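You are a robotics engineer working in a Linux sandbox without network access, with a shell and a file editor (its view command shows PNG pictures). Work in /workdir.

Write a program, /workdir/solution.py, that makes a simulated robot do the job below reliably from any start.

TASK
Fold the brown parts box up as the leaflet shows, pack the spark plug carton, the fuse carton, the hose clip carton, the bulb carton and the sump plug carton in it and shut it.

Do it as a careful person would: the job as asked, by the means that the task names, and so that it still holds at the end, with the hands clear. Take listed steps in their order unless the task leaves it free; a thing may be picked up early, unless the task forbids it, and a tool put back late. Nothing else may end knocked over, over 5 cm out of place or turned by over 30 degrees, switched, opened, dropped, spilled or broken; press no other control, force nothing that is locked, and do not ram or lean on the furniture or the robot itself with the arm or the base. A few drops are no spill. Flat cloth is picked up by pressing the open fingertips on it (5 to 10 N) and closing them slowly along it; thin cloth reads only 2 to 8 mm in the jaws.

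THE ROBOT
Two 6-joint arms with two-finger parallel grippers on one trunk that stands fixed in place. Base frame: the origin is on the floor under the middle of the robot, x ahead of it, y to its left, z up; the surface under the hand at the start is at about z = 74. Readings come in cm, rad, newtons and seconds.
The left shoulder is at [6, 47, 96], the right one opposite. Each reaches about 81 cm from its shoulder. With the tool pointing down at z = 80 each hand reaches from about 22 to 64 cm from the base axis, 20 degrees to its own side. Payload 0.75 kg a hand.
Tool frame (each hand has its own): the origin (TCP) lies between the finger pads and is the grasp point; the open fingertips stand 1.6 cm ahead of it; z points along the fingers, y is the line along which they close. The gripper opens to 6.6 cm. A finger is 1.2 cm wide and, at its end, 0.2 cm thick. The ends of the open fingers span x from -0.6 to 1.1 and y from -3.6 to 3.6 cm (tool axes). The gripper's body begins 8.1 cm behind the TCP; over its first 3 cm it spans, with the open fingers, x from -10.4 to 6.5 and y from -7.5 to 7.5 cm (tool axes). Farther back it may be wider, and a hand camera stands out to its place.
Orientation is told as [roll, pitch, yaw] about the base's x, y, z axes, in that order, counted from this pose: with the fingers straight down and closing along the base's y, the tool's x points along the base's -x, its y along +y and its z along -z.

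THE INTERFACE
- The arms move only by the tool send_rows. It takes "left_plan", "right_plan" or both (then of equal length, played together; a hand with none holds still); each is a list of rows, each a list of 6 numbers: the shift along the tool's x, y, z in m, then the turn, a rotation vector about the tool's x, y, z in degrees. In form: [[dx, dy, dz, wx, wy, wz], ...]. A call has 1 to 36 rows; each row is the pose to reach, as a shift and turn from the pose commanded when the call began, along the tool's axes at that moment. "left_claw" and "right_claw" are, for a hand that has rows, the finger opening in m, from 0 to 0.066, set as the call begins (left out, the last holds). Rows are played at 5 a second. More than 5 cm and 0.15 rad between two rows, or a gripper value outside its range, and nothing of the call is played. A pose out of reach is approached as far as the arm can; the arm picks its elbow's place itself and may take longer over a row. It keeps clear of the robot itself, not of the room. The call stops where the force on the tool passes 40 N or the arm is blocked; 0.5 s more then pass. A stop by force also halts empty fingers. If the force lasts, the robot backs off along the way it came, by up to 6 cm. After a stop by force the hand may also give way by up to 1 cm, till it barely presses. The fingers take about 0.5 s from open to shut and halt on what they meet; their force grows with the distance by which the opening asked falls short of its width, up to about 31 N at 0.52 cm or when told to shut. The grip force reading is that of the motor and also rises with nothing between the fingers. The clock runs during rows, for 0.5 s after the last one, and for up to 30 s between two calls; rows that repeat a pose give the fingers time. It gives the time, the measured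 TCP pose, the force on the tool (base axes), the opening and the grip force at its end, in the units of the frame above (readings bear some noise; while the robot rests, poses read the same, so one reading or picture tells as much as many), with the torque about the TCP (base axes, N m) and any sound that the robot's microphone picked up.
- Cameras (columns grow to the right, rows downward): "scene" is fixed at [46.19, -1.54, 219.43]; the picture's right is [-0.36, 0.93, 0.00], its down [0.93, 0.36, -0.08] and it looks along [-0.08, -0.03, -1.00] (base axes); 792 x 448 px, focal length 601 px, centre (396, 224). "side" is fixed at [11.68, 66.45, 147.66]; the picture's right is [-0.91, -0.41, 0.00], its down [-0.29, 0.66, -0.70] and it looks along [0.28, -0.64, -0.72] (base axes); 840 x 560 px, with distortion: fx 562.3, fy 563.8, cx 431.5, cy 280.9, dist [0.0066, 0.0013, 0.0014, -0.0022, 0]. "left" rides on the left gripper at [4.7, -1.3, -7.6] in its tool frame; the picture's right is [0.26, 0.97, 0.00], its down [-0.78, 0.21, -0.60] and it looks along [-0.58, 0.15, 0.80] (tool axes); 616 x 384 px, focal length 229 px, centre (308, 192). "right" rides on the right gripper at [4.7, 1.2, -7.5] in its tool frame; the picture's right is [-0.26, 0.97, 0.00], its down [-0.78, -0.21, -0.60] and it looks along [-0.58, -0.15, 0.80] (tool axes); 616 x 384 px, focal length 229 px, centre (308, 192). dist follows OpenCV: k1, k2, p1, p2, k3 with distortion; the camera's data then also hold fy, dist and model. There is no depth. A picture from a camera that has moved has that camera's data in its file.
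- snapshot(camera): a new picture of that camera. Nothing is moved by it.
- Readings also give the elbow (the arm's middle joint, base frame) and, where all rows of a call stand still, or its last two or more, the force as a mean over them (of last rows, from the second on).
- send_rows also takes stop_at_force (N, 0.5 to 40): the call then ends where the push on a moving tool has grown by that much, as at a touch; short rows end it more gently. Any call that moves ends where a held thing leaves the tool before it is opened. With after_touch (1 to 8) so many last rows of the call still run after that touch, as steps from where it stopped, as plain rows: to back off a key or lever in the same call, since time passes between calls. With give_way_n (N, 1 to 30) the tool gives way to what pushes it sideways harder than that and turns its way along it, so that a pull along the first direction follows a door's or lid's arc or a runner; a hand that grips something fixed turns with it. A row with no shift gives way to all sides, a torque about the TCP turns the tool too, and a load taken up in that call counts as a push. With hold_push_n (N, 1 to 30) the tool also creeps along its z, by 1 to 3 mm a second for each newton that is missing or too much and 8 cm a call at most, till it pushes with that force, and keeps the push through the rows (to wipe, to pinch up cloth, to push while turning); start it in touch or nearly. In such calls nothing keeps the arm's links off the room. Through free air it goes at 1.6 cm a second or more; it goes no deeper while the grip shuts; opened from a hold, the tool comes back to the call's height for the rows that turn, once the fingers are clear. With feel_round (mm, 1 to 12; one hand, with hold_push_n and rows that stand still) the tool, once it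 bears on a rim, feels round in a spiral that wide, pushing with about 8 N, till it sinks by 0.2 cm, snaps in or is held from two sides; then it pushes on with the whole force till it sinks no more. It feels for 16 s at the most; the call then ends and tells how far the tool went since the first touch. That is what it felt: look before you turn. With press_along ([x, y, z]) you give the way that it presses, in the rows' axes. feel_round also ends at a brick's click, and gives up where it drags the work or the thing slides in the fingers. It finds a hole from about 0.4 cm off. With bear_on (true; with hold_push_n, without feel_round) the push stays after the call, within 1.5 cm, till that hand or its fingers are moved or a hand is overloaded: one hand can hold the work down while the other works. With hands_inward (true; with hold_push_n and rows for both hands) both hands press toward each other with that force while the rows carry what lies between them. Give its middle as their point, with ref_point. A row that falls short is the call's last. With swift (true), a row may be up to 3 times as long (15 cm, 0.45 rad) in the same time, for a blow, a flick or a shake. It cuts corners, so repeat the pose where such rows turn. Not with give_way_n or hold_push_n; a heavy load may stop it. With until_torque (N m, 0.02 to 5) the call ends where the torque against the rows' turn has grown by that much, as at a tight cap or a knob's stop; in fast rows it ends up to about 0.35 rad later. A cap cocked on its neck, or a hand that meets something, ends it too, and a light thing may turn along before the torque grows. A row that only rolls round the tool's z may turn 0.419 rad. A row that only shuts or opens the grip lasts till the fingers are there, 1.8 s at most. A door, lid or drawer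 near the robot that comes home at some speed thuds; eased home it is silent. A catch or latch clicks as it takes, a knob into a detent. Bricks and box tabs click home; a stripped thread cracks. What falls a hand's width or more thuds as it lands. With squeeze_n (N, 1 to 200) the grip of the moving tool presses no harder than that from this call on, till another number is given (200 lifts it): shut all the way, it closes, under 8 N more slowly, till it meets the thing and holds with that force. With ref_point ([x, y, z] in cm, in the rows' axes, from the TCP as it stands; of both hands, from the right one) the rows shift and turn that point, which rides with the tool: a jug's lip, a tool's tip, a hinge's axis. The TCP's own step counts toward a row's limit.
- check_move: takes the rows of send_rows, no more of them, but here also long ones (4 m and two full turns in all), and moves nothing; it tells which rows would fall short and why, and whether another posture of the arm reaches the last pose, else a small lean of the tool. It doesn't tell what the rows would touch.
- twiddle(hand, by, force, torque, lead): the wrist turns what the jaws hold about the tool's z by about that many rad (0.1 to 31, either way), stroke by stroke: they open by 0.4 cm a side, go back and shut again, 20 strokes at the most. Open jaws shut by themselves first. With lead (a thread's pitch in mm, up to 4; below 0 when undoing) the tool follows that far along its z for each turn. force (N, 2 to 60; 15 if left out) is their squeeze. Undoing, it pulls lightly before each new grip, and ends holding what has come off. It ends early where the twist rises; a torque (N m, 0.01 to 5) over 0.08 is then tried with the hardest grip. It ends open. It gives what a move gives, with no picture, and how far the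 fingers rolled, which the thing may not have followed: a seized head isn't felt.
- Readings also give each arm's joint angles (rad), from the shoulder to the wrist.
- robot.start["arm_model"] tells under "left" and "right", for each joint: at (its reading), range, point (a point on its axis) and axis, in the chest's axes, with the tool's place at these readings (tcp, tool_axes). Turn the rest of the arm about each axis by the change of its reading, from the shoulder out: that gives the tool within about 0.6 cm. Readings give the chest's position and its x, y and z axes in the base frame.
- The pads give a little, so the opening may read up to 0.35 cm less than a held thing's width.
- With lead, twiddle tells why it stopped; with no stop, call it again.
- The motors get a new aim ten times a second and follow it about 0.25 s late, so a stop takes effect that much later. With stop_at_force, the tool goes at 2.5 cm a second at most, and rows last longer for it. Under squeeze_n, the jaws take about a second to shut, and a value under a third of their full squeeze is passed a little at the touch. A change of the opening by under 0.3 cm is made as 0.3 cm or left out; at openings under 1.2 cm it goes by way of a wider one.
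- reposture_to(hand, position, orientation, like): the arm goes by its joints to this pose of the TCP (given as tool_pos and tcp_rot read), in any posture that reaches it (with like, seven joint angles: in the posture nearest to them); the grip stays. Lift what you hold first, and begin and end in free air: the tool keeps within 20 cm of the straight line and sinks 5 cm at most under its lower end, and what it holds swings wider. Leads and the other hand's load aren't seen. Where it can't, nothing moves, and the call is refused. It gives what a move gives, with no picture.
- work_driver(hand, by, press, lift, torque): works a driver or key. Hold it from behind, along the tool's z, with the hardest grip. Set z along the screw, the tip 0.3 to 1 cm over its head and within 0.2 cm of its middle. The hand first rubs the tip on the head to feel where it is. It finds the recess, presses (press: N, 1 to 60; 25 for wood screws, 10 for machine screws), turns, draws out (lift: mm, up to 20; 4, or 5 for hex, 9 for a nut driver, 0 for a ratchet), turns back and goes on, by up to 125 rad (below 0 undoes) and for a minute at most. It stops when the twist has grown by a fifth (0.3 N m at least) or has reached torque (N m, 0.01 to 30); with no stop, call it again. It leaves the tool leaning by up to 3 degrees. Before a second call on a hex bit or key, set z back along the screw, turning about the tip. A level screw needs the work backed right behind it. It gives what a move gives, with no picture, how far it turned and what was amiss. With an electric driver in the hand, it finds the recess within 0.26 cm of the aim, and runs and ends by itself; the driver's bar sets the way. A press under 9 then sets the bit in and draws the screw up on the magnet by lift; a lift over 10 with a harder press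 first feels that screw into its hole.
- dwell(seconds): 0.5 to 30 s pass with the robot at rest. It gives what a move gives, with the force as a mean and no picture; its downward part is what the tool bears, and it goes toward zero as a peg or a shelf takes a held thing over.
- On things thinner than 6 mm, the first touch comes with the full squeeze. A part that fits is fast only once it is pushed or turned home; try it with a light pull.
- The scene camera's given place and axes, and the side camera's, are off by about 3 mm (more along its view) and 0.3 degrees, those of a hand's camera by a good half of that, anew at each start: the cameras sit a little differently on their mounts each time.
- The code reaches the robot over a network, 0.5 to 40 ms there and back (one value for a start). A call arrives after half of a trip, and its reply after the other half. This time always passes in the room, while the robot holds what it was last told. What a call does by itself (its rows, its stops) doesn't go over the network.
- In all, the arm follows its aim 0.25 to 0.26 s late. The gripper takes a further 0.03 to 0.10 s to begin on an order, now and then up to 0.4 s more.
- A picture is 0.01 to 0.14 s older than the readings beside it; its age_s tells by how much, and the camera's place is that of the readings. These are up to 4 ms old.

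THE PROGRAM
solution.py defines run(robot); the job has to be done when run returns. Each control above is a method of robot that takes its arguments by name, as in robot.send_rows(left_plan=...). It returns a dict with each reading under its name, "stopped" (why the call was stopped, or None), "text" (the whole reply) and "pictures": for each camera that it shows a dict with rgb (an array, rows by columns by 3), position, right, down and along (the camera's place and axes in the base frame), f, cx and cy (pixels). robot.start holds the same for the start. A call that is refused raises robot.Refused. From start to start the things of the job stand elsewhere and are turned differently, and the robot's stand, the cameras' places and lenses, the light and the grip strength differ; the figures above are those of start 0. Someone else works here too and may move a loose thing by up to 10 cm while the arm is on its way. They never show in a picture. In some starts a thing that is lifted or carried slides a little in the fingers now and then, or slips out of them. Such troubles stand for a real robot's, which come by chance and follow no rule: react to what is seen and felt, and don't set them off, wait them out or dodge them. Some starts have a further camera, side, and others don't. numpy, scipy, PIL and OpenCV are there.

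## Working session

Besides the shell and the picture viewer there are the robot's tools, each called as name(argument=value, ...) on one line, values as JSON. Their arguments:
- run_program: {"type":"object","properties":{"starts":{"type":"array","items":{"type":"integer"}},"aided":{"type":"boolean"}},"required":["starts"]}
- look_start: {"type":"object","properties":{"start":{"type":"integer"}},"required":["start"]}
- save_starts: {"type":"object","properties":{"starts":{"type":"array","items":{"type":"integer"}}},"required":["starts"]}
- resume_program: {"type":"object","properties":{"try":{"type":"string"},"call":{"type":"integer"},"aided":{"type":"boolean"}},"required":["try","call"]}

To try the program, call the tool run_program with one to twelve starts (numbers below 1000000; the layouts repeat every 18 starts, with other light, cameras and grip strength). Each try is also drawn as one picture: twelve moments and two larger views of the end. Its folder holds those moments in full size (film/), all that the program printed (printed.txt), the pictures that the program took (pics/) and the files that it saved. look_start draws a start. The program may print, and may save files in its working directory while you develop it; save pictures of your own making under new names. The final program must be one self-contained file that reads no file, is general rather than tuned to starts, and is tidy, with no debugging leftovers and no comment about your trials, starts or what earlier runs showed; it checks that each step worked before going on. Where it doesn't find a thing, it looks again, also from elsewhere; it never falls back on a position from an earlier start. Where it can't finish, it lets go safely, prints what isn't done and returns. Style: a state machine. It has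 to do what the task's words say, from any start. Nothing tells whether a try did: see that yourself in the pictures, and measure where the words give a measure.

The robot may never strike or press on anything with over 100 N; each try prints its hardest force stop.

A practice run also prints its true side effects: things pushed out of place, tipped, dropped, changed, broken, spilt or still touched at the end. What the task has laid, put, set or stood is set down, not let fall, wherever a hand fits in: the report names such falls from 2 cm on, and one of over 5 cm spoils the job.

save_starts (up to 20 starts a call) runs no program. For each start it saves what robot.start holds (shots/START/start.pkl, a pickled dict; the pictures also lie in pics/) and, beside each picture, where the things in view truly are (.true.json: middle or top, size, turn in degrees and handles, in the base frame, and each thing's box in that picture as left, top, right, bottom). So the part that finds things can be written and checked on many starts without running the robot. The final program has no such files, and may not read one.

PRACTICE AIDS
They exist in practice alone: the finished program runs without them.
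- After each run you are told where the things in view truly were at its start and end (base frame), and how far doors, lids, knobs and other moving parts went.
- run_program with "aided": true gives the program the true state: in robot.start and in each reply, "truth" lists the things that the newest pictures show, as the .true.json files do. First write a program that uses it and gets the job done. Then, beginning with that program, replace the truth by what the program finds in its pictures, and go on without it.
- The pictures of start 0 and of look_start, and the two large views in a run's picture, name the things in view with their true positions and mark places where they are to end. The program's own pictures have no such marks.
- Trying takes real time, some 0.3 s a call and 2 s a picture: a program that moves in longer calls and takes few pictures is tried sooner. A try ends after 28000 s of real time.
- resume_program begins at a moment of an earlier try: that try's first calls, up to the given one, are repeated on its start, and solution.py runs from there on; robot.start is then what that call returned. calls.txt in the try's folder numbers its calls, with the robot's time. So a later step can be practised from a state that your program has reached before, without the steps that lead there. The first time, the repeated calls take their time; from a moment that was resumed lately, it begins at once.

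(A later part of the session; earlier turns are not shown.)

```bash
cd /workdir; cat src/a_geometry.py src/c_motion.py src/d_workplace.py
```

```text
"""Fold the parts box, pack the five cartons and shut the lid.

Lengths are in cm, forces in N, hinge and tool angles in degrees, joint angles in rad.
"""
import copy
import math
import re
from collections import Counter, namedtuple
from enum import Enum
from functools import partial
from itertools import product

import cv2
import numpy as np
from scipy.optimize import least_squares
from scipy.spatial import cKDTree
from scipy.spatial.transform import Rotation

TABLE = 74.0
HANDS = ('left', 'right')
X, Y, Z = np.eye(3)


class Trouble(Exception):
    """A step did not work out; it may be tried again."""


# ---------------------------------------------------------------- geometry

Pose = namedtuple('Pose', 'p R')


def vec(*values):
    return np.array(values, float)


def unit(v):
    return v / (np.linalg.norm(v, axis=-1, keepdims=True) + 1e-12)


def dot(a, b):
    return (a * b).sum(-1)


def cos(degrees):
    return math.cos(math.radians(degrees))


def sin(degrees):
    return math.sin(math.radians(degrees))


def wrap(rad):
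    return (rad + math.pi) % (2 * math.pi) - math.pi


def rot(rotvec):
    """Rotation matrix of a rotation vector in rad."""
    return cv2.Rodrigues(np.asarray(rotvec, float))[0]


def rotvec(R):
    return Rotation.from_matrix(R).as_rotvec()


def turn_between(a, b):
    return math.acos(np.clip((np.trace(a.T @ b) - 1) / 2, -1, 1))


def frame(z, x):
    """Right-handed axes with the given z, and x as near to the given one as can be."""
    z = unit(z)
    x = unit(x - z * (z @ x))
    return np.column_stack([x, np.cross(z, x), z])


def lean(degrees, toward):
    """Direction of fingers that point down while the gripper's body leans toward a side."""
    return -Z * cos(degrees) - unit(toward) * sin(degrees)


def grid(*spans, step):
    """Points that fill a block, given its (low, high) span along each axis."""
    axes = [np.linspace(low, high, int((high - low) / step) + 2) for low, high in spans]
    return np.stack(np.meshgrid(*axes), -1).reshape(-1, len(spans))


# ---------------------------------------------------------------- the arms

OPEN = 6.6
FINGERTIP = vec(0.25, 0, 1.6)
FINGERTIP_CORNERS = np.array([(0.85, -OPEN / 2, 1.6), (0.85, OPEN / 2, 1.6)])
TOOL_DOWN = np.diag([-1.0, 1.0, -1.0])
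LINKS = np.array([(0, 0, 0), (5.955, 0, 30), (0, 0, 30), (0, 0, 0), (0, 0, 0), (0, 0, 19.97)])
JOINT_RANGE = np.array([(-3.05, 3.05), (-1.81, 1.22), (0.04, 3.1), (-3.05, 3.05), (-1.83, 2.19), (-3.05, 3.05)])
STIFFNESS = vec(43, 265, 227, 30, 80, 20)  # N m / rad
SAG = vec(0, 0.00185, 0.0015, 0.01, 0.0035, 0)  # rad per N m of the arm's own weight
FRICTION = vec(0.0045, 0.002, 0.007, 0.003, 0.0025, 0.003)  # rad by which a joint trails its aim
FRICTION_GAIN = vec(0, 0.001, 0, 0, 0, 0)

Plan = namedtuple('Plan', 'arm rows claw push learn')


def gripper_points(gap):
    """Points on the gripper in its tool frame: rail, both cameras, wrist and fingers."""
    blocks = (((-1.5, 2), (-7.5, 7.5), (-10, -7.2)), ((2, 6.8), (-2.6, 2.6), (-10, -7.2)),
              ((-11.2, -6.5), (-2.2, 2.2), (-13.3, -9)), ((-3, 3), (-3, 3), (-22, -10)))
    fingers = [(0.25 + across * min(0.6 + 0.32 * up, 2.7),
                side * (gap / 2 + 0.07 * up + outer * min(0.2 + 0.43 * up, 2.4)), 1.6 - up)
               for up in np.arange(0, 8.9, 0.55) for across in (-1, 0, 1) for side in (-1, 1) for outer in (0, 1)]
    return np.vstack([grid(*block, step=1.5) for block in blocks] + [fingers])


class Arm:
    """One arm: its kinematics, its calibration, and aims that make up for its soft joints."""

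    def __init__(self, name, reply):
        self.name, self.side = name, 1 if name == 'left' else -1
        self.shoulder = vec(6, 47 * self.side, 96)
        self.joint_axes = np.array([-self.side * Z, Y, Y, -self.side * Z, Y, -self.side * Z])
        self.offset = np.zeros(6)  # true joint angles less the readings
        self.mount = np.zeros(6)  # shift and turn of the camera on the tool
        self.read(reply)
        self.restart()

    def read(self, reply):
        turn = Rotation.from_euler('xyz', reply[self.name + '_tcp_rot']).as_matrix()
        self.reading = Pose(vec(*reply[self.name + '_tool_pos']), turn @ TOOL_DOWN)
        self.q = np.delete(reply[self.name + '_joint angles'], 2)
        implied = self.inverse(self.reading)
        if implied is not None and abs(implied - self.q).max() < 0.004:
            self.q = (self.q + implied) / 2
        self.force = vec(*reply[self.name + '_ft_force'])
        self.gap = reply[self.name + '_finger_gap']

    def restart(self):
        """Take the place where the arm stands as its aim, as the robot does after a stop."""
        self.wanted, self.goal = self.q, self.pose
        self.sent = self.q + self.lag(self.q, 0)
        self.bias, self.heading, self.push = np.zeros(6), np.zeros(6), np.zeros(3)

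    def chain(self, q):
        """The tool's pose, and each joint's axis and a point on it."""
        p, R, axes, pivots = self.shoulder, np.eye(3), [], []
        for angle, axis, link in zip(q, self.joint_axes, LINKS):
            axes.append(R @ axis)
            pivots.append(p)
            R = R @ rot(axis * angle)
            p = p + R @ link
        return Pose(p, R), np.array(axes), np.array(pivots)

    def forward(self, q):
        return self.chain(q)[0]

    @property
    def pose(self):
        return self.forward(self.q + self.offset)

    def wrist(self, pose):
        return pose.p - pose.R @ LINKS[5] - self.shoulder

    def inverse(self, pose):
        wrist, upper, lower = self.wrist(pose), np.linalg.norm(LINKS[1]), LINKS[2, 2]
        bend = (wrist @ wrist - upper ** 2 - lower ** 2) / (2 * upper * lower)
        if abs(bend) > 1:
            return None
        bend, crook = math.acos(bend), math.atan2(LINKS[1, 0], LINKS[1, 2])
        swing = math.atan2(wrist[1], wrist[0])
        tip = (math.atan2(math.hypot(*wrist[:2]), wrist[2]) - crook
               - math.atan2(lower * math.sin(bend), upper + lower * math.cos(bend)))
        M = (rot(Z * swing) @ rot(Y * (tip + bend + crook))).T @ pose.R
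        return vec(swing, tip, bend + crook, math.atan2(M[1, 2], M[0, 2]), math.acos(np.clip(M[2, 2], -1, 1)),
                   math.atan2(M[2, 1], -M[2, 0])) * self.joint_axes.sum(1)

    def reaches(self, pose, margin=0.0):
        q = self.inverse(pose)
        return q is not None and (abs(q - self.offset - JOINT_RANGE.mean(1)) < np.ptp(JOINT_RANGE, 1) / 2 - margin).all()

    def solve(self, pose):
        """Joint readings at which the tool truly has a pose."""
        if not self.reaches(pose):
            raise Trouble(f'the {self.name} arm cannot reach {np.round(pose.p).tolist()}')
        return self.inverse(pose) - self.offset

    def raised(self, pose, height):
        """A pose lifted by a height, and drawn toward the shoulder if it would be too far."""
        wrist = self.wrist(pose) + Z * height
        excess = max(0, math.hypot(*wrist[:2]) - math.sqrt(58 ** 2 - wrist[2] ** 2))
        return Pose(pose.p + Z * height - unit(wrist * [1, 1, 0]) * excess, pose.R)

    def lag(self, q, heading):
        """How far the joints stay behind their aims, by weight and by friction."""
        (p, R), axes, pivots = self.chain(q)
        load = np.zeros(6)
        for mass, centre, joints in ((1.2, pivots[2], 2), (0.9, pivots[3], 3), (0.9, p - R @ [1, 0, 12], 6)):
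            load[:joints] += mass * 0.098 * np.cross(axes[:joints], centre - pivots[:joints])[:, 2]
        return SAG * load + heading * (FRICTION + FRICTION_GAIN * abs(load))

    def aim(self, q, push):
        """Joint aims that bring the arm to q and let its fingertips push with a force there."""
        self.heading = np.clip(self.heading + (q - self.wanted) / 0.002, -1, 1)
        self.wanted = q
        (p, R), axes, pivots = self.chain(q)
        torque = np.cross(axes, p + R @ FINGERTIP - pivots) @ push / 100
        aims = q + self.lag(q, self.heading) + self.bias + torque / STIFFNESS
        return aims.clip(JOINT_RANGE[:, 0] + 0.012, JOINT_RANGE[:, 1] - 0.012)

    def line(self, poses, step=1.0, turn=0.1, rest=0, claw=None, push=None, learn=False):
        """Plan straight moves through poses, so many cm and rad a row, then some rows of rest."""
        rows, a = [], self.goal
        for b in poses:
            count = math.ceil(max(1, np.linalg.norm(b.p - a.p) / step, turn_between(a.R, b.R) / turn))
            whole = rotvec(a.R.T @ b.R)
            for share in np.arange(1, count + 1) / count:
                rows.append(self.solve(Pose(a.p + (b.p - a.p) * share, a.R @ rot(whole * share))))
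            a = b
        self.goal = a
        return Plan(self, rows + rows[-1:] * rest, claw, push, learn)

    def swing(self, pose, rest=0, claw=None):
        """Plan a move through free air in which all joints turn evenly."""
        followed = self.q + self.lag(self.q, self.heading)
        if not self.push.any() and np.linalg.norm(self.forward(followed).p - self.forward(self.sent).p) > 1.1:
            self.sent = followed  # the robot has cut an aim short
        way = self.solve(pose) - self.wanted
        poses = [self.forward(self.wanted + way * k / 8) for k in range(9)]
        count = math.ceil(8 * max(max(np.linalg.norm(a.p - b.p) / 3.5, turn_between(a.R, b.R) / 0.125, 0.1)
                                  for a, b in zip(poses, poses[1:])))
        self.goal, self.bias = pose, np.zeros(6)
        rows = [self.wanted + way * min(1, k / count) for k in range(1, count + rest + 1)]
        return Plan(self, rows, claw, np.zeros(3), False)

    def camera(self, on_tool, q):
        """The camera's true pose, from its told pose in the tool frame and the joint readings."""
        p, R = self.forward(q + self.offset)
        return Pose(p + R @ (on_tool.p + self.mount[:3]), R @ rot(self.mount[3:]) @ on_tool.R)


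class Rig:
    """Plays the arms' plans on the robot and takes its pictures."""

    def __init__(self, robot):
        self.robot = robot
        self.arms = [Arm(name, robot.start) for name in HANDS]
        self.scene_pose = None
        self.carrying = None  # the arm that holds a carton, and the pose in which it took it

    def take(self, reply):
        for arm in self.arms:
            arm.read(reply)
        return reply

    def dwell(self, seconds):
        self.take(self.robot.dwell(seconds=seconds))

    def reposture(self, arm, position):
        """Go to a place with the fingers down; afterwards the arm's aim is known exactly."""
        q = arm.inverse(Pose(position, TOOL_DOWN))
        self.take(self.robot.reposture_to(hand=arm.name, position=position.tolist(), orientation=[0, 0, 0],
                                          like=np.insert(q, 2, 0).tolist()))
        arm.restart()
        arm.sent = q

    def play(self, *plans, **options):
        count = max(len(plan.rows) for plan in plans)
        before = {plan.arm: plan.arm.q for plan in plans}
        aims = []
        for arm, rows, _, push, _ in plans:
            change = 0 if push is None else push - arm.push
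            aims.append([arm.sent] + [arm.aim(rows[min(k, len(rows) - 1)], arm.push + change * min(1, (k + 1) / min(count, 3)))
                                      for k in range(count)])
            arm.push = arm.push + change
        rows = self.subdivide(list(before), np.array(aims).swapaxes(0, 1))
        options.update({plan.arm.name + '_claw': plan.claw / 100 for plan in plans if plan.claw is not None})
        while rows:
            rows = rows[self.send(list(before), rows[:36], options):]
        for arm in (plan.arm for plan in plans if plan.learn):
            trailing = (abs(arm.q - before[arm]) > 0.004) & (abs(arm.heading) > 0.9)
            arm.bias += 0.8 * (arm.wanted - arm.q) * trailing

    @staticmethod
    def subdivide(arms, aims):
        """Rows of joint aims, with rows put in where a step is longer than the robot takes."""
        rows = []
        for a, b in zip(aims, aims[1:]):
            for count in range(1, 40):
                between = [a + (b - a) * k / count for k in range(count + 1)]
                poses = [[arm.forward(row[k]) for row in between] for k, arm in enumerate(arms)]
                if all(np.linalg.norm(m.p - n.p) < 4.5 and turn_between(m.R, n.R) < 0.14
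                       for each in poses for m, n in zip(each, each[1:])):
                    break
            rows += between[1:]
        return rows

    def send(self, arms, rows, options):
        """Send rows of joint aims as one call; tell how many of them are done with."""
        plans = {}
        for k, arm in enumerate(arms):
            p, R = arm.forward(arm.sent)
            plans[arm.name + '_plan'] = [[*(R.T @ (pose.p - p) / 100).tolist(), *np.degrees(rotvec(R.T @ pose.R)).tolist()]
                                         for pose in (arm.forward(row[k]) for row in rows)]
        reply = self.take(self.robot.send_rows(**plans, **options))
        for k, arm in enumerate(arms):
            arm.sent = rows[-1][k]
        if not reply['stopped']:
            return len(rows)
        lost_hold = 'left the tool' in reply['text']
        if self.carrying or not lost_hold:
            for arm in self.arms:
                arm.restart()
            raise Trouble(reply['stopped'])
        aims = np.array([arm.sent for arm in self.arms])
        for arm in self.arms:
            arm.sent = arm.q + arm.lag(arm.q, 0)
        done = int(re.search(r'in row (\d+)', reply['text'])[1])
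        aims[[self.arms.index(arm) for arm in arms]] = rows[min(done, len(rows)) - 1]
        self.send(self.arms, self.subdivide(self.arms, np.array([[arm.sent for arm in self.arms], aims]))[:36], {})
        return done

    def settle(self, arm, tolerance):
        """Shift the aims until the arm's readings meet its goal."""
        for _ in range(3):
            if np.linalg.norm(arm.pose.p - arm.goal.p) < tolerance:
                return
            short = arm.wanted - arm.q
            behind = short * arm.heading > 0
            beyond = ~behind & (abs(short) > 0.0012)
            arm.bias += short * (behind + 0.7 * beyond)
            arm.heading = np.where(beyond, np.sign(short), arm.heading)
            self.play(Plan(arm, [arm.wanted] * 2, None, None, False))

    def hand_picture(self, arm):
        picture = Picture(self.robot.snapshot(camera=arm.name)['pictures'][arm.name])
        (p, R), (eye, axes) = arm.reading, picture.pose
        picture.on_tool = Pose(R.T @ (eye - p), R.T @ axes)
        picture.pose = arm.camera(picture.on_tool, arm.q)
        picture.slack = (0.5, 1.2) if np.linalg.norm(arm.push) > 3 else (0.15, 0.4)
        return picture

    def scene_picture(self):
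        return Picture(self.robot.snapshot(camera='scene')['pictures']['scene'], self.scene_pose, (0.03, 0.03))

    def calibrate(self, sightings):
        """Fit joint offsets and camera mounts to each arm's sightings of the blank.

        Gives the shift and the turn about the origin's vertical by which the blank was misplaced.
< truncated lines 347-355 >
... rotvec(R @ (turn @ picture.pose.R).T) / 0.004]
                lens = copy.copy(picture)
                lens.pose = Pose(picture.on_tool.p + own[6:9], rot(own[9:]) @ picture.on_tool.R)
                parts.append((lens.project(FINGERTIP_CORNERS) - tips).ravel() / 0.8)
            return np.concatenate(parts)

        values = least_squares(errors, np.zeros(27), loss='soft_l1', f_scale=2, x_scale='jac').x
        if np.median(abs(errors(values))) > 1.5:
            raise Trouble('the hand cameras disagree about the blank')
        for arm in self.arms:
            arm.goal = arm.forward(arm.wanted + arm.offset)
        return vec(*values[24:26], 0), values[26]


# ---------------------------------------------------------------- moving about the bench

NO_PUSH = np.zeros(3)
PLATFORM_EDGE, PLATFORM_TOP = 18.0, 83.3  # the robot's own deck overhangs the bench
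# Where the box is worked on, with y toward the front arm's side, and where hands come low around it.
Place = namedtuple('Place', 'x y room')
FOLDING_PLACE = Place(40.3, 3.6, (((-19, 19), (-24, 26)), ((-3.5, 10), (-34, 0)), ((-4.5, 4.5), (0, 38))))
LID_PLACE = FOLDING_PLACE._replace(y=4.2)
PACKING_PLACE = Place(35.5, 2.5, (((-4.5, 4.5), (0, 43)),))
ROOM_FOR_BLANK = (((-17.5, 17.5), (-15.5, 27)), ((-12, 12), (-21, 33.5)))
# Offset from the blank's middle, lean away from the arm, lean across, and roll, for the left hand.
CALIBRATION_VIEWS = (((-3, 10, 15), 0.3, 0, 0), ((2, 8, 10), 0.5, 0.4, 70), ((-6, 6, 10), 0, -0.4, -70),
                     ((-3, 2, 10), 0.6, -0.3, -20), ((-2, 6, 9), 0.7, -0.6, 60), ((-4, 14, 11), 0, 0.3, 30))


class Workplace(Rig):
    """Knows where things are, and moves the hands in the box frame.

    The front arm is the one on the front wall's side, the rear arm the one on the lid's.
    """

    def __init__(self, robot):
        super().__init__(robot)
        self.box = self.bench = self.leaflet = None
        self.cartons = [Carton(name) for name in CARTONS]
        self.packed = []

    @property
    def front(self):
        return self.arms[self.box.mirror < 0]

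    @property
    def rear(self):
        return self.arms[self.box.mirror > 0]

    def other(self, arm):
        return self.arms[arm is self.arms[0]]

    def tool(self, point, fingers, x=X, finger=None, gap=OPEN, depth=1.6):
        """The pose that brings to a point the middle between the fingers, or the finger on one side."""
        axes = self.box.axes
        R = frame(axes @ fingers, axes @ x)
        y = 0 if finger is None else gap / 2 * np.sign(R[:, 1] @ axes @ finger)
        return Pose(self.box.world(point) - R @ [FINGERTIP[0], y, depth], R)

    def plan(self, arm, poses, push=None, **how):
        return arm.line(poses, push=None if push is None else self.box.axes @ push, **how)

    def go(self, arm, poses, push=None, **how):
        self.play(self.plan(arm, poses, push, **how))

    def swing(self, arm, pose, **how):
        self.play(arm.swing(pose, **how))

    def rise(self, arm, height, **how):
        self.go(arm, [arm.raised(arm.goal, height)], step=2.5, **how)

    def draw_back(self, arm, distance, **how):
        self.go(arm, [Pose(arm.goal.p - arm.goal.R[:, 2] * distance, arm.goal.R)], step=2.5, **how)

    def relax(self, arm):
        self.go(arm, [arm.goal], NO_PUSH, rest=2)

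    def reach(self, arm, pose, above, claw, tolerance=0.15):
        """Come down on a pose from above and settle there."""
        self.swing(arm, arm.raised(pose, above), claw=claw)
        self.go(arm, [pose], step=2, rest=1, learn=True)
        self.settle(arm, tolerance)

    def pinch(self, arm, what):
        self.go(arm, [arm.goal], claw=0, rest=4)
        if not 0.08 < arm.gap < 0.6:
            raise Trouble(f'the fingers missed the {what}')

    def stand_by(self, arm, x=X):
        """Wait above the arm's own end of the blank."""
        y, height = (-18, 11) if arm is self.front else (27, 11 + 22 * sin(self.box.angle['back']))
        self.swing(arm, self.tool((0, y, height), lean(22, y * Y), x))

    def hold_down(self, arm, y, tilt=30):
        """Press on the middle line of the box with closed fingers, so that it stays put."""
        def fingertips(z):
            return self.tool((0, y, z), lean(tilt, -Y if arm is self.front else Y))

        self.stand_by(self.other(arm))
        self.swing(arm, fingertips(9.5), claw=0, rest=1)
        self.check_box_unmoved()
        self.go(arm, [fingertips(1.5)], step=2, rest=1, learn=True)
        self.settle(arm, 0.3)
        self.go(arm, [fingertips(0.4)], step=0.3, rest=1)
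        self.go(arm, [arm.goal], -22 * Z, rest=2)

    def let_go(self, arm, height=9):
        self.relax(arm)
        self.rise(arm, height)

    def stow(self, *arms):
        """Take hands out over the bench's ends, where they hide nothing."""
        for arm in arms:
            if arm.goal.p[2] < TABLE + 22:
                self.rise(arm, TABLE + 22 - arm.goal.p[2])
        self.play(*(arm.swing(Pose(vec(20, 66 * arm.side, 104), TOOL_DOWN), claw=OPEN) for arm in arms))

    def obstacles(self, but=None, box=None):
        others = [each.points() for each in self.cartons if each is not but]
        return cKDTree(np.vstack([(box or self.box).surface()] + others))

    def crowding(self, arm, pose, gap, obstacles):
        """By how much the gripper comes too near to anything, at a pose and on the way down to it."""
        poses = [arm.raised(pose, height) for height in (3, 7)] + [pose]
        if not all(arm.reaches(each, 0.06) for each in poses):
            return math.inf
        shape = np.tile(gripper_points(gap), (len(poses), 1))
        points = np.vstack([each.p + gripper_points(gap) @ each.R.T for each in poses])
        (x, _, z), up = points.T, FINGERTIP[2] - shape[:, 2]
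        on_leaflet = self.leaflet[map_index(points + X * (1.5 - 0.8 * (z - TABLE))[:, None])]
        distance = np.min([obstacles.query(points, distance_upper_bound=2)[0],
                           np.hypot((x - PLATFORM_EDGE).clip(0), (z - PLATFORM_TOP).clip(0)) - 0.3,
                           np.linalg.norm((points - arm.shoulder)[:, :2], axis=1) - 11,
                           np.where(up > 2, z - TABLE - 0.6, 2), np.where(on_leaflet, -1, 2)], 0)
        return np.max(0.35 + 0.07 * up.clip(0, 10) - distance)

    def pressing(self, arm, tracks, obstacles):
        """Poses in which the closed fingertips press along the first of some tracks that they can.

        The obstacles are given for the beginning, the middle and the end of the way.
        """
        for points, tilt, swing in product(tracks, (22, 32, 10, 42, 50), (0, 30, -30, 60, -60, 90, -90)):
            R = frame(lean(tilt, rot(Z * math.radians(swing)) @ (arm.shoulder - points[0]) * [1, 1, 0]), -X)
            poses = [Pose(point - R @ FINGERTIP, R) for point in points]
            if all(self.crowding(arm, Pose(p + 0.3 * Z, R), 0, near) < 0.1 and arm.inverse(Pose(p, R))[4] > 0.35
                   for (p, _), near in zip((poses[0], poses[len(poses) // 2], poses[-1]), obstacles)):
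                return poses
        raise Trouble(f'the {arm.name} hand cannot press at {np.round(tracks[0][0]).tolist()}')

    # ---- seeing

    def overviews(self):
        """Pictures of the bench: from the fixed cameras, then from the hands, which must be stowed."""
        yield self.scene_picture()
        if 'side' in self.robot.start['pictures']:
            yield Picture(self.robot.snapshot(camera='side')['pictures']['side'])
        for arm in self.arms:
            for x, y in ((32, 40), (50, 36), (38, 14)):
                pose = Pose(vec(x, y * arm.side, TABLE), frame(lean(20, arm.side * Y), -X))
                self.swing(arm, arm.raised(pose, 24), claw=OPEN, rest=2)
                yield self.hand_picture(arm)
            self.stow(arm)

    def find_blank(self):
        self.bench, self.leaflet = bench_maps(self.scene_picture())
        for picture in self.overviews():
            box = Box(vec(FOLDING_PLACE.x, 0, TABLE), math.pi)
            if box.search(picture, np.radians(np.arange(0, 360, 3))):
                self.box = Box(box.centre, box.yaw)
                if self.box.fit([picture], shift=(2, 4)) > 0.5:
                    return
        raise Trouble('the blank is not to be seen')

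    def sight_blank(self, arm):
        """Locate the hand's camera against the blank from several poses, and its fingertips."""
        views, pictures = [], []
        for offset, away, across, roll in CALIBRATION_VIEWS:
            point = self.box.centre + vec(*offset) * [1, arm.side, 1]
            out = unit((point - arm.shoulder) * [1, 1, 0])
            axes = frame(-Z + out * away + np.cross(Z, out) * across * arm.side,
                         rot(Z * math.radians(roll * arm.side)) @ -out)
            self.swing(arm, arm.raised(Pose(point, axes), 0), claw=OPEN, rest=2)
            picture = self.hand_picture(arm)
            pictures.append(picture)
            expected = picture.project(arm.pose.p + FINGERTIP_CORNERS @ arm.pose.R.T)
            picture.slack = (2, 8)
            if self.box.fit([picture], shift=(1e-3, 1e-3), reaches=(40, 30, 20, 12, 8, 5, 4, 3, 3)) > 0.45:
                views.append((arm.q, picture))
        self.stow(arm)
        if len(views) < 4:
            raise Trouble(f'the {arm.name} camera does not find the blank')
        return views, fingertip_pixels(pictures, expected)

    def calibrate_on_blank(self):
        shift, turn = self.calibrate([self.sight_blank(arm) for arm in self.arms])
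        self.box.centre, self.box.yaw = rot(Z * turn) @ self.box.centre + shift, self.box.yaw + turn
        scene = self.scene_picture()
        scene.slack = (0.35, 0.3)
        if self.box.fit([scene], shift=(1e-3, 1e-3), reaches=(8, 6, 4, 3, 3)) < 0.5:
            raise Trouble('the blank has been moved')
        self.scene_pose = scene.pose

    def find_cartons(self):
        """Locate every carton that is not packed yet; the hands must be stowed."""
        missing = [carton for carton in self.cartons if carton not in self.packed]
        for picture in self.overviews():
            missing = [carton for carton in missing if not carton.search(picture, self.bench)]
            if not missing:
                return self.stow_all()
        raise Trouble(f'the {missing[0].name} carton is not to be seen')

    def stow_all(self, but=None):
        out = [arm for arm in self.arms if arm is not but and abs(arm.goal.p[1]) < 62]
        if out:
            self.stow(*out)

    def look(self, ranges=None, viewer=None):
        """Update the box's pose, and the angles of the hinges named with the range each may be in.

        If an angle stays in doubt, the viewer, a free hand, looks again from higher up.
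        """
        ranges, pictures = ranges or {}, []
        for again in (False, True):
            if again:
                self.rise(viewer, 7, claw=OPEN, rest=1)
            pictures += [self.hand_picture(arm) for arm in self.arms if abs(arm.goal.p[1]) < 45]
            pictures.append(self.scene_picture())
            if self.box.fit(pictures, ignore=ranges) < 0.3:
                self.find_box_again(pictures, ranges)
            lead = min([self.box.scan(pictures, hinge, *span) for hinge, span in ranges.items()], default=99)
            self.box.fit(pictures, loose=ranges, reaches=(5, 4, 3))
            if lead > 5 or viewer is None:
                break
        return self.box.angle

    def check_box_unmoved(self):
        centre, yaw = self.box.centre, self.box.yaw
        self.look()
        if np.linalg.norm(self.box.centre - centre) + 15 * abs(wrap(self.box.yaw - yaw)) > 2.5:
            raise Trouble('the box has been moved')

    def find_box_again(self, pictures, ranges):
        for picture in pictures[::-1]:
            box = copy.deepcopy(self.box)
            if (box.search(picture, box.yaw + np.radians(np.arange(-45, 46, 3)))
                    and box.fit(pictures, ignore=ranges, shift=(2, 5)) > 0.3):
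                self.box = box
                return
        raise Trouble('the box is not to be seen')

    # ---- shifting the box

    def placed(self, place, share=1.0):
        """A copy of the box that has come a share of the way to a place, square to the robot."""
        box = copy.deepcopy(self.box)
        box.centre = box.centre + share * (vec(place.x, place.y * box.mirror, TABLE) - box.centre)
        box.yaw += share * wrap(math.pi * (box.mirror > 0) - box.yaw)
        return box

    def is_at(self, place, slack, y):
        """Whether the box is square, and its middle line at some y near enough to where it should be."""
        goal = self.placed(place)
        off = goal.world(y * Y) - self.box.world(y * Y)
        return (abs(vec(*off[:2], math.degrees(goal.yaw - self.box.yaw))) < slack * vec(1.0, 1.1, 3.0)).all()

    def drag_box(self, place):
        """Press a fingertip of each hand on the card and slide it to a place."""
        boxes = [self.placed(place, share) for share in np.linspace(0, 1, 13)]
        obstacles = [self.obstacles(box=box) for box in boxes[::6]]
        front = (-3, 0, 3) if self.box.angle['front'] > 5 else (-15, -10, -3)
        front, rear = ((-3,), (5,)) if self.box.angle['back'] > 5 else (front, (24, 17, 10))
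        paths = {arm: self.pressing(arm, [[box.world((0, y, 0.4)) for box in boxes] for y in choices], obstacles)
                 for arm, choices in ((self.front, front), (self.rear, rear))}
        for arm, path in paths.items():
            self.swing(arm, arm.raised(path[0], 10), claw=0)
        self.look()
        if np.linalg.norm(self.box.centre - boxes[0].centre) > 1.5:
            return
        self.play(*(arm.line([arm.raised(path[0], 1)], step=2, rest=1, learn=True) for arm, path in paths.items()))
        self.play(*(arm.line(path[:1], step=0.3, rest=2, push=-8 * Z) for arm, path in paths.items()))
        ways = {arm: (path[-1].p - path[0].p) / max(0.7, np.linalg.norm(path[-1].p - path[0].p))
                for arm, path in paths.items()}
        self.play(*(arm.line(path[1:] + [Pose(path[-1].p + 0.3 * ways[arm], path[-1].R)], step=2, rest=1,
                             push=5 * ways[arm] - 11 * Z) for arm, path in paths.items()))
        self.box = boxes[-1]
        self.play(*(arm.line([arm.goal], rest=2, push=NO_PUSH) for arm in paths))
        self.play(*(arm.line([arm.raised(arm.goal, 11)], step=2.5) for arm in paths))
        self.look()

    def room_needed(self, place):
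        """Map of where the blank slides on its way to a place, and where the hands come low there."""
        needed = np.zeros(MAP_POINTS.shape[:2], bool)
        for share in np.linspace(0, 1, 9):
            local = self.placed(place, share).local(MAP_POINTS)
            for (x0, x1), (y0, y1) in ROOM_FOR_BLANK + place.room * int(share):
                needed |= (local[..., 0] > x0) & (local[..., 0] < x1) & (local[..., 1] > y0) & (local[..., 1] < y1)
        return needed
```

```bash
cd /workdir; cat src/e_cartons.py src/g_job.py; cat dev/devjob.py
```

```text
# ---------------------------------------------------------------- handling the cartons

# Each carton's middle on the floor of the box, and the way its length lies. The rim of the floor
# stays free for the lid's wings and flap.
SLOTS = {'spark plug': (-3.9, -2.7, X), 'fuse': (4.8, -2.55, X), 'hose clip': (-5.0, 2.5, Y),
         'bulb': (-0.15, 2.6, Y), 'sump plug': (5.0, 2.6, Y)}
Transfer = namedtuple('Transfer', 'cost arm grip gap source target')


def combine(outer, inner):
    return Pose(outer.p + outer.R @ inner.p, outer.R @ inner.R)


class CartonHandling(Workplace):
    """Picks cartons up and sets them down, on the bench or in the box."""

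    def plan_transfer(self, carton, target, snug=0.1):
        """The best way to hold a carton so that it can be taken up and set down at a target."""
        obstacles, width, best = self.obstacles(carton), carton.size[1], Transfer(math.inf, *[None] * 5)

        def options(arm, pose, grip, gaps, limit):
            for each in (pose, Pose(pose.p, pose.R @ HALF_TURN)):
                tool = combine(each, grip)
                for gap in gaps:
                    crowding = self.crowding(arm, tool, gap, obstacles)
                    if crowding < limit:
                        strain = 0.15 * abs(arm.solve(tool)[5]) + max(0, np.linalg.norm(arm.wrist(tool)) - 56) / 3
                        yield 4 * max(crowding, 0) + strain + gaps[0] - gap, gap, each

        for pitch in (0, 15, -15, 30, -30):
            R = rot(Y * math.radians(pitch)) @ TOOL_DOWN
            grip = Pose(Z * (carton.size[2] / 2 - 0.75) + R @ (0.8 * Z - FINGERTIP), R)
            for arm in self.arms:
                picks = list(options(arm, carton.pose, grip, (min(width + 2.2, OPEN), width + 1.2), 0.1))
                places = picks and list(options(arm, target, grip, (width + 0.5,), snug))
                if places:
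                    pick, place = (min(each, key=lambda option: option[0]) for each in (picks, places))
                    cost = abs(pitch) / 25 + pick[0] + place[0]
                    if cost < best.cost:
                        best = Transfer(cost, arm, grip, pick[1], pick[2], place[2])
        return best if best.arm else None

    def travel(self, arm, pose, above, claw=None):
        """Go to some height above a pose, over whatever part of the box stands in between."""
        card, start = self.box.surface(), arm.goal
        way = np.linspace(start.p[:2], pose.p[:2], 20)
        beneath = card[cKDTree(way).query(card[:, :2])[0] < 8, 2]
        level = beneath.max(initial=TABLE + 2.5) + 4.5
        if start.p[2] < level:
            self.rise(arm, level - start.p[2])
        self.swing(arm, arm.raised(pose, max(above, level - pose.p[2])), claw=claw)
        self.go(arm, [arm.raised(pose, above)], step=2, rest=2, learn=True)

    def spot(self, arm, carton):
        """Locate a carton with a hand's camera near where it should be; tell how far off it was."""
        expected = carton.pose.p
        if not (carton.search(self.hand_picture(arm), self.bench & around(expected, 13))
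                or carton.search(self.scene_picture(), self.bench)):
            raise Trouble(f'the {carton.name} carton is not where it was')
        return np.linalg.norm(carton.pose.p - expected)

    def transfer(self, carton, plan):
        """Carry a carton as planned. False if it turns out to lie elsewhere, and is left alone."""
        arm, width = plan.arm, carton.size[1]
        self.stow_all(but=arm)
        carton.pose = plan.source
        self.travel(arm, combine(carton.pose, plan.grip), 7, plan.gap)
        if self.spot(arm, carton) > 1.2 or turn_between(carton.pose.R, plan.source.R) > 0.35:
            return False
        pick = combine(carton.pose, plan.grip)
        self.go(arm, [arm.raised(pick, 2.6)], step=2, rest=1, learn=True)
        self.settle(arm, 0.15)
        self.go(arm, [pick], step=0.7, rest=1)
        self.go(arm, [pick], claw=0, rest=4)
        if abs(arm.gap - width + 0.15) > 0.45:
            self.rise(arm, 7, claw=plan.gap)
            return False
        held = (carton.pose.p - arm.pose.p) @ arm.pose.R
        self.carrying = arm, pick
        self.travel(arm, combine(plan.target, plan.grip), 7)
        if arm.gap < width - 0.7:
            raise Trouble(f'the {carton.name} carton slipped out')
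        self.set_down(carton, plan, held)
        return True

    def set_down(self, carton, plan, held):
        """Lower a held carton onto its target by feel, since it may have slid down in the fingers."""
        arm, R = plan.arm, plan.target.R @ plan.grip.R
        nominal = Pose(plan.target.p - R @ (held * [1, 0, 1]), R)
        self.go(arm, [arm.raised(nominal, 2.8)], step=1.5, rest=1, learn=True)
        self.settle(arm, 0.12)
        for height in (1.3, 0.95, 0.6, 0.25, -0.1):
            place = arm.raised(nominal, height)
            self.go(arm, [place], step=0.5, rest=1)
            if arm.force[2] > 4.5:
                break
        self.carrying = None
        self.go(arm, [place], claw=carton.size[1] + 0.6, rest=3)
        self.go(arm, [arm.raised(place, 2.5)], step=0.8)
        self.rise(arm, 6, rest=1)
        carton.pose = plan.target
        self.spot(arm, carton)

    def put_back(self):
        """Return a carton that is still in the fingers to where it was taken from."""
        (arm, pick), self.carrying = self.carrying, None
        if arm.gap > 1.5:
            self.travel(arm, pick, 4)
            self.go(arm, [pick], step=0.7, rest=2)

    def nearest_arm(self, carton):
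        return self.arms[int(carton.pose.p[1] < 0)]

    def free_spots(self, carton, keep_free):
        """Poses on the bench with room for a carton and for fingers round it, the best first."""
        barred = keep_free | ~self.bench | (MAP_X < PLATFORM_EDGE + 5)[:, None]
        others = cKDTree(np.vstack([each.points()[:, :2] for each in self.cartons if each is not carton]))
        spots = MAP_POINTS[::4, ::4].reshape(-1, 3) + Z * carton.size[2] / 2
        spots = spots[np.linalg.norm((spots - self.nearest_arm(carton).shoulder)[:, :2], axis=1) < 56]
        with_margin = grid(*zip(-carton.size / 2 - 1, carton.size / 2 + 1), step=1.5)
        rated = []
        for axes in (carton.pose.R, np.eye(3), frame(Z, Y)):
            covered = spots[:, None] + with_margin @ axes.T
            clearance = others.query(covered[..., :2])[0].min(1)
            cost = np.linalg.norm(spots - carton.pose.p, axis=1) + 10 * (2.4 - clearance).clip(0)
            rated += [(cost[k], Pose(spots[k], axes))
                      for k in np.flatnonzero((clearance > 0.8) & ~barred[map_index(covered)].any(1))]
        poses = []
        for _, pose in sorted(rated, key=lambda each: each[0]):
            if len(poses) < 12 and all(each.R is not pose.R or np.linalg.norm(each.p - pose.p) > 4.5 for each in poses):
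                poses.append(pose)
        return poses

    def set_aside(self, carton, keep_free):
        """Move a carton to a free spot, or slide it into the open if the fingers can't get round it."""
        for spot in self.free_spots(carton, keep_free):
            plan = self.plan_transfer(carton, spot)
            if plan:
                return self.transfer(carton, plan)
        return self.slide(carton)

    def slide(self, carton):
        """Press a fingertip on a carton and draw it some way into the open, along its length lest it roll."""
        arm = self.nearest_arm(carton)
        obstacles, top = self.obstacles(carton), carton.pose.p + Z * carton.size[2] / 2
        ways = [rot(Z * turn) @ carton.pose.R[:, 0] for turn in np.radians((0, 30, 150, 180, 210, 330))]

        def openness(shift):
            there = Pose(carton.pose.p + shift, carton.pose.R)
            points = carton.points(there)
            if not self.bench[map_index(points)].all():
                return -math.inf
            return min(obstacles.query(carton.points(Pose(carton.pose.p + shift / 3, there.R)))[0].min() * 3,
                       obstacles.query(points)[0].min(), points[:, 0].min() - PLATFORM_EDGE - 3,
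                       (66 - np.linalg.norm((there.p - arm.shoulder)[:2])) / 2)

        shift = max((8 * way for way in ways), key=openness)
        press = self.pressing(arm, [[top, top + shift]], [obstacles] * 3)[0]
        self.stow_all(but=arm)
        self.travel(arm, press, 7, 0)
        before = carton.pose.p
        if self.spot(arm, carton) < 1.2:
            press = Pose(press.p + carton.pose.p - before, press.R)
            self.reach(arm, arm.raised(press, 1), 2, 0)
            self.go(arm, [press], step=0.3)
            self.play(arm.line([press], rest=2, push=-5 * Z))
            self.play(arm.line([Pose(press.p + shift, press.R)], step=0.7, rest=1, push=unit(shift) - 5 * Z))
            self.let_go(arm, 7)
            carton.pose = Pose(carton.pose.p + shift, carton.pose.R)
            self.spot(arm, carton)

    def clear_room(self, place):
        """Set aside the cartons that are in the way of the box at a place, or on its way there."""
        needed = self.room_needed(place)
        keep_free = needed | self.room_needed(PACKING_PLACE)
        for _ in range(3 * len(self.cartons)):
            in_the_way = [carton for carton in self.cartons
                          if carton not in self.packed and needed[map_index(carton.points())].any()]
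            if not in_the_way:
                return
            self.set_aside(in_the_way[0], keep_free)
        raise Trouble('cartons are still in the way')

    def bring_box_to(self, place, slack=1.0, y=0.0):
        """Clear the way and slide the box until the part that is worked on, at some y, is in reach."""
        for _ in range(4):
            self.clear_room(place)
            if self.is_at(place, slack, y):
                return
            self.drag_box(place)
        if not self.is_at(place, 2 * slack, y):
            raise Trouble('the box does not slide to its place')

    def lies_inside(self, carton):
        local = self.box.local(carton.points())
        return abs(local[:, 0]).max() < 9.2 and -5.2 < local[:, 1].min() and local[:, 1].max() < 6.9

    def cartons_show(self):
        """Whether the cartons' colours can be seen from above inside the box."""
        picture = self.scene_picture()
        pixels = picture.project(self.box.world(grid((-8, 8), (-4.5, 5.5), (2.5, 2.6), step=0.5)))[None]
        return sum(picture.sample(colour, pixels).mean() for colour in ('green', 'red', 'blue')) > 0.02

    def pack_carton(self, carton):
        x, y, along = SLOTS[carton.name]
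        for _ in range(5):
            slot = Pose(self.box.world((x, y, CARD + carton.size[2] / 2)), frame(Z, self.box.axes @ along))
            plan = self.plan_transfer(carton, slot, snug=0.7)
            if plan is None:
                self.set_aside(carton, self.room_needed(PACKING_PLACE))
            elif self.transfer(carton, plan):
                self.look()
                if self.lies_inside(carton):
                    return self.packed.append(carton)
        raise Trouble(f'the {carton.name} carton does not go into the box')


# ---------------------------------------------------------------- the job

class State(Enum):
    SURVEY = 'find the blank and calibrate the arms'
    SIDES = 'fold the sides up'
    FRONT_EARS = 'turn the front ears in'
    FRONT_WALL = 'roll the front wall over the ears'
    BACK_EARS = 'turn the back ears in'
    LID_PANELS = "fold the lid's wings and flap"
    BACK_WALL = 'raise the back wall'
    PACK = 'pack the cartons'
    SHUT = 'shut the lid'
    DONE = 'take the hands away'


# The hinges that a step works on, with the range in which a failure may leave each.
UNSURE = {State.SIDES: {'side': (0, 111), 'front ear': (-51, 54)},
          State.FRONT_EARS: {'front ear': (-51, 120)},
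          State.FRONT_WALL: {'front': (0, 93)},
          State.BACK_EARS: {'back ear': (-45, 120)},
          State.LID_PANELS: {'wing': (0, 120), 'flap': (0, 120)},
          State.BACK_WALL: {'back': (0, 90)},
          State.SHUT: {'back': (0, 93), 'lid': (0, 93)}}


class Job(Folding):
    """The state machine: each state does its step, checks it and names the next state."""

    TRIES = 3

    def run(self, state=State.SURVEY):
        failures = Counter()
        troubled = False
        while state is not State.DONE:
            try:
                if troubled and state is not State.SURVEY:
                    self.take_stock(state)
                state, troubled = getattr(self, state.name.lower())(), False
            except (Trouble, self.robot.Refused) as trouble:
                print(f'Could not {state.value}: {trouble}')
                troubled = True
                failures[state, len(self.packed)] += 1
                self.come_clear()
                if failures[state, len(self.packed)] >= self.TRIES:
                    steps = list(State)
                    print('Not done:', '; '.join(step.value for step in steps[steps.index(state):-1]))
                    return
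        print('The box is folded, packed and shut.')

    def come_clear(self):
        """Ease off, let go of whatever is held, and take both hands away."""
        for arm in self.arms:
            try:
                if self.carrying and self.carrying[0] is arm:
                    self.put_back()
                self.play(arm.line([arm.goal], push=NO_PUSH, rest=2))
                self.play(arm.line([arm.goal], claw=min(arm.gap + 2.5, OPEN), rest=2))
                if arm.goal.p[2] < TABLE + 20:
                    self.draw_back(arm, 6)
                    self.rise(arm, 6)
            except (Trouble, self.robot.Refused) as trouble:
                print(f'Could not free the {arm.name} hand: {trouble}')
        for arm in self.arms:
            try:
                self.stow(arm)
            except (Trouble, self.robot.Refused) as trouble:
                print(f'Could not stow the {arm.name} hand: {trouble}')

    def take_stock(self, state):
        """Find everything anew after a failure, with the folds that the failed step may have changed."""
        self.look()
        self.find_cartons()
        self.stand_by(self.front)
        self.look({hinge: span for hinge in HINGES for name, span in UNSURE.get(state, {}).items()
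                   if hinge in (name, sided(name, 1), sided(name, -1))})

    def overbend(self, hinge, crease, top, low, aim):
        """Crease a hinge until it rests at no less than an angle, farther over each time."""
        for _ in range(3):
            if self.box.angle[hinge] >= low:
                return
            crease(top)
            top = min(top + max(0, aim - self.box.angle[hinge]) / 0.6, top + 15, 168)
        if self.box.angle[hinge] < low - 6:
            raise Trouble(f'the {hinge} springs back to {self.box.angle[hinge]:.0f} degrees')

    def survey(self):
        for arm in self.arms:
            self.reposture(arm, vec(20, 66 * arm.side, 104))
        self.scene_pose = None
        self.find_blank()
        self.calibrate_on_blank()
        self.find_cartons()
        return State.SIDES

    def sides(self):
        self.bring_box_to(FOLDING_PLACE)
        self.hold_down(self.rear, 2.5)
        for side in (1, -1):
            self.stand_by(self.front)
            if self.box.angle[sided('side', side)] < 50:
                self.raise_side(side)
            self.overbend(sided('side', side), partial(self.crease_side, side), 150, 84, 92)
        self.let_go(self.rear)
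        return State.FRONT_EARS

    def front_ears(self):
        self.bring_box_to(FOLDING_PLACE)
        self.hold_down(self.rear, 15)
        for side in (-1, 1):
            self.overbend(sided('front ear', side), partial(self.turn_front_ear, side), 151, 79, 88)
        self.swing(self.front, self.tool((0, -19, 11), lean(12, -Y)), claw=4.6)
        self.let_go(self.rear)
        return State.FRONT_WALL

    def front_wall(self):
        self.bring_box_to(FOLDING_PLACE)
        self.hold_down(self.rear, 2.5)
        if self.box.angle['inner'] < 40:
            self.raise_front()
        self.roll_front()
        self.clamp_front()
        self.latch_front()
        sprung = dict(self.box.angle)
        self.box.angle.update(zip(FRONT_CHAIN, (90, 90, 90)))
        if self.look({'front': (35, 95)})['front'] < 80:
            self.box.angle = sprung
            raise Trouble('the tabs do not hold')
        return State.BACK_EARS

    def back_ears(self):
        self.bring_box_to(FOLDING_PLACE, 1.6)
        self.reach(self.front, self.on_wall_top(-6, 7), 4, 0, 0.4)
        self.press_wall_top(22)
        for side in (1, -1):
            self.overbend(sided('back ear', side), partial(self.sweep_back_ear, side), 156, 86, 95)
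        self.stand_by(self.rear)
        self.let_go(self.front, 5)
        return State.LID_PANELS

    def lid_panels(self):
        self.look()
        self.bring_box_to(LID_PLACE, y=19.8)
        self.hold_down(self.front, 15.5, 38)
        wings = [(sided('wing', side), Edge(vec(side * 9.69, 19.8, 0), side * X, 4.51, -Y, 6.4, 7, 10), 28, 10, 150, 87, 95)
                 for side in (1, -1)]
        flap = ('flap', Edge(vec(0, 26.49, 0), Y, 4.51, X, 6.4, 7, 9), 0, 30, 124, 68, 76)
        for hinge, edge, aside, last_tilt, top, low, aim in wings + [flap]:
            self.stand_by(self.rear, edge.x)
            edge = self.start_panel(self.rear, edge, [hinge], 42, 0.35)
            crease = partial(self.crease_lid_panel, hinge, edge, aside=aside, last_tilt=last_tilt)
            self.overbend(hinge, crease, top, low, aim)
        self.let_go(self.front)
        return State.BACK_WALL

    def back_wall(self):
        self.bring_box_to(PACKING_PLACE, 1.2)
        if self.box.angle['back'] < 25:
            self.hold_down(self.front, 0, 22)
            self.lift_lid()
            self.raise_back()
            self.let_go(self.front, 12)
            self.box.angle['back'] = 45
            if self.look({'back': (0, 90)}, self.front)['back'] < 25:
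                raise Trouble('the back wall stays down')
        return State.PACK

    def pack(self):
        for carton in self.cartons:
            if carton not in self.packed:
                self.pack_carton(carton)
        return State.SHUT

    def shut(self):
        self.stow_all(but=self.front)
        self.close_lid()
        self.stand_by(self.front)
        lid = self.look({'lid': (60, 96)}, self.front)['lid']
        self.stow(*self.arms)
        if lid < 78 or self.cartons_show():
            raise Trouble('the lid does not stay shut')
        return State.DONE


def run(robot):
    Job(robot).run()
import sys, pickle, time, traceback, glob, functools, os
sys.path.insert(0,'/workdir/dev')
import sol
from sol import *
np.set_printoptions(precision=2,suppress=True,linewidth=200)
def truth_angles(T,mirror):
    m={'front':'front wall','top':'wall top','inner':'inner wall','back':'back wall','lid':'lid','flap':'lid flap'}
    for s in (1,-1):
        w='right' if s*mirror>0 else 'left'
        for p,q in (('side','side'),('front ear','front ear'),('back ear','back ear'),('wing','lid wing')): m[sided(p,s)]=f'{w} {q}'
    return {k:T['brown parts box '+v]['now'] for k,v in m.items() if 'brown parts box '+v in T}
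class Proxy:
    def __init__(s,r): s.r=r; s.start=r.start; s.Refused=r.Refused; s.n=0; s.T={}; s.fresh={}; s.clock=0; s.job=None; s.watch=None; s.cams=['scene']; s.clicks=0
    def __getattr__(s,name):
        f=getattr(s.r,name)
        def call(**k):
            s.n+=1; x=f(**k); s.clock=x.get('clock',s.clock)
            if x.get('truth'):
                t=x['truth']; s.fresh={a['name']:a for a in (t['things'] if isinstance(t,dict) else t)}; s.T.update(s.fresh)
            if x.get('stopped'): print(f'   !! call {s.n} stopped:',x['stopped'],'|',x['text'][:150].replace('\n',' '))
            for h in re.findall(r'heard:.*',x['text']): print(f'   !! call {s.n}',h); s.clicks+=h.count('click')
            if name!='snapshot':
                j=s.job; extra=''
                if s.watch:
                    new={}
                    for cam in s.cams:
                        y=s.r.snapshot(camera=cam); s.n+=1; t=y['truth']; new.update({a['name']:a for a in (t['things'] if isinstance(t,dict) else t)}); s.T.update(new)
                        pickle.dump(dict(n=s.n,tag=j.stack[-1] if j.stack else '',cam=cam,pic=y['pictures'][cam],T=dict(s.T)),open('watch.pkl','ab'))
                    t=truth_angles(new,j.box.mirror); b=s.T['brown parts box']
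                    extra=f" || {j.box.local(np.array(b['centre']))[:2]} {math.degrees(wrap(math.radians(b['yaw'])-j.box.yaw)):.0f} "+' '.join(f"{t[h]:.1f}" if h in t else '?' for h in s.watch)
                    if s.watch[:3]==['front','top','inner'] and all(h in t for h in s.watch[:3]):
                        P=j.on_inner_wall([t[h] for h in s.watch[:3]],5.17); extra+=f' foot {P[1]:.2f} {P[2]:.2f}'
                with open('trace.txt','a') as o:
                    for a in j.arms:
                        if name=='send_rows' and a.name+'_plan' in k:
                            b=j.box; L=(lambda p:b.local(p)) if b else (lambda p:p); A=b.axes if b else np.eye(3)
                            q=np.delete(x[a.name+'_joint angles'],2); P=a.forward(q+a.offset)
                            o.write(f"{s.n} {s.clock:.0f} {'/'.join(j.stack[-2:])} {a.name[0]} rows {len(k[a.name+'_plan'])} goal {L(a.goal.p)} off {(P.p-a.goal.p)@A} F {np.array(x[a.name+'_ft_force'])@A} push {a.push@A} gap {x[a.name+'_finger_gap']}{extra}\n")
            return x
        return call
class Dev(Job):
    stack=[]
    def __init__(s,robot):
        p=Proxy(robot); super().__init__(p); p.job=s; s.pics=[]
    def keep(s,tag):
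        d={k:v for k,v in s.__dict__.items() if k not in('robot','pics') and not callable(v)}
        pickle.dump((s.robot.n,tag,d),open('states.pkl','ab'))
    def resume(s,run,n):
        f=open(glob.glob(f'/workdir/runs/{run:03d}_start{startno()}/states.pkl')[0],'rb'); st=None
        while True:
            try: k,tag,d=pickle.load(f)
            except EOFError: break
            if k==n: st=d
        s.__dict__.update(st); s.robot.n=n
    def logpic(s,p,cam):
        pickle.dump(dict(n=s.robot.n,tag='/'.join(s.stack[-2:]),cam=cam,pic=p.data,pose=tuple(p.pose),slack=p.slack,box=copy.deepcopy(s.box),cartons=copy.deepcopy(s.cartons),T=dict(s.robot.T),fresh=list(s.robot.fresh),arms=copy.deepcopy(s.arms)),open('log.pkl','ab')); return p
    def hand_picture(s,arm): return s.logpic(super().hand_picture(arm),arm.name)
    def scene_picture(s): return s.logpic(super().scene_picture(),'scene')
    def boxerr(s):
        b=s.robot.T.get('brown parts box'); o=f'box {s.box.centre[:2]} {math.degrees(s.box.yaw):.1f}'
        if b: o+=f" err {s.box.centre[:2]-b['centre'][:2]} {math.degrees(wrap(s.box.yaw-math.radians(b['yaw']))):.1f}"
        return o
    def look(s,ranges=None,viewer=None,*a,**k):
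        r=super().look(ranges,viewer,*a,**k); t=truth_angles(s.robot.T,s.box.mirror)
        print(f'      look@{s.robot.n}',s.boxerr(),' '.join(f"{h}={r[h]:.0f}({t.get(h,'')})" for h in HINGES if h in (ranges or {}) or abs(t.get(h,r[h])-r[h])>7)); return r
    def carterr(s,c):
        t=s.robot.T.get(c.name+' carton'); o=f'{c.name} {c.pose.p} {c.size}'
        if t: o+=f" err {c.pose.p-t['centre']} {(math.degrees(math.atan2(c.pose.R[1,0],c.pose.R[0,0]))-t['yaw']+90)%180-90:.0f} tilt {t.get('tilt')}"
        return o
    def spot(s,arm,c,*a,**k):
        r=super().spot(arm,c,*a,**k); print(f'      spot@{s.robot.n} moved {r:.1f}',s.carterr(c)); return r
    def find_cartons(s):
        super().find_cartons()
        for c in s.cartons: print('      ',s.carterr(c))
    def calibrate_on_blank(s):
        super().calibrate_on_blank(); print('      ',s.boxerr())
        for a in s.arms: print('      ',a.name,np.degrees(a.offset),a.mount[:3],np.degrees(a.mount[3:]))
    def pry(s,*a,**k):
        e=super().pry(*a,**k); print('      ground %.2f'%e.root[2]); return e
def traced(name):
    def f(s,*a,**k):
        args=[x if isinstance(x,(int,str)) else round(x,1) if isinstance(x,float) else x.name if hasattr(x,'name') else x if type(x) is tuple else '' for x in a]
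        print('  '*len(s.stack)+f'{name}{[x for x in args if x!=""] or ""} @{s.robot.n} t={s.robot.clock:.0f}'); s.keep(name)
        s.stack.append(name)
        try: return getattr(Job,name)(s,*a,**k)
        finally: s.stack.pop()
    return f
for name in [x.name.lower() for x in State]+'come_clear take_stock drag_box set_aside slide transfer set_down hold_down start_panel raise_side crease_side turn_front_ear sweep_back_ear raise_front roll_front clamp_front latch_front crease_lid_panel lift_lid raise_back close_lid pack_carton'.split():
    if hasattr(Job,name): setattr(Dev,name,traced(name))
def practice(body):
    def run(robot):
        sys.stdout=open('out.txt','w',buffering=1); t0=time.time(); g=Dev(robot)
        try: body(g)
        except SystemError as e: print('ABORT',e)
        except Exception: print(traceback.format_exc()[-1500:])
        g.keep('end'); print('end @%d t=%.0f real %.0f cpu %.0f'%(g.robot.n,g.robot.clock,time.time()-t0,time.process_time()))
    return run
def loadlog(run,name='log.pkl'):
    f=open(glob.glob(f'/workdir/runs/{run}*/{name}')[0],'rb'); L=[]
    while True:
        try: L.append(pickle.load(f))
        except EOFError: return L

def startno(): return int(os.getcwd().rsplit('start',1)[1])
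def watched(g,name,hinges,cams=('scene',)):
    f=getattr(g,name)
    def w(*a,**k):
        g.robot.watch=hinges; g.robot.cams=list(cams)
        try: return f(*a,**k)
        finally: g.robot.watch=None
    setattr(g,name,w)
```

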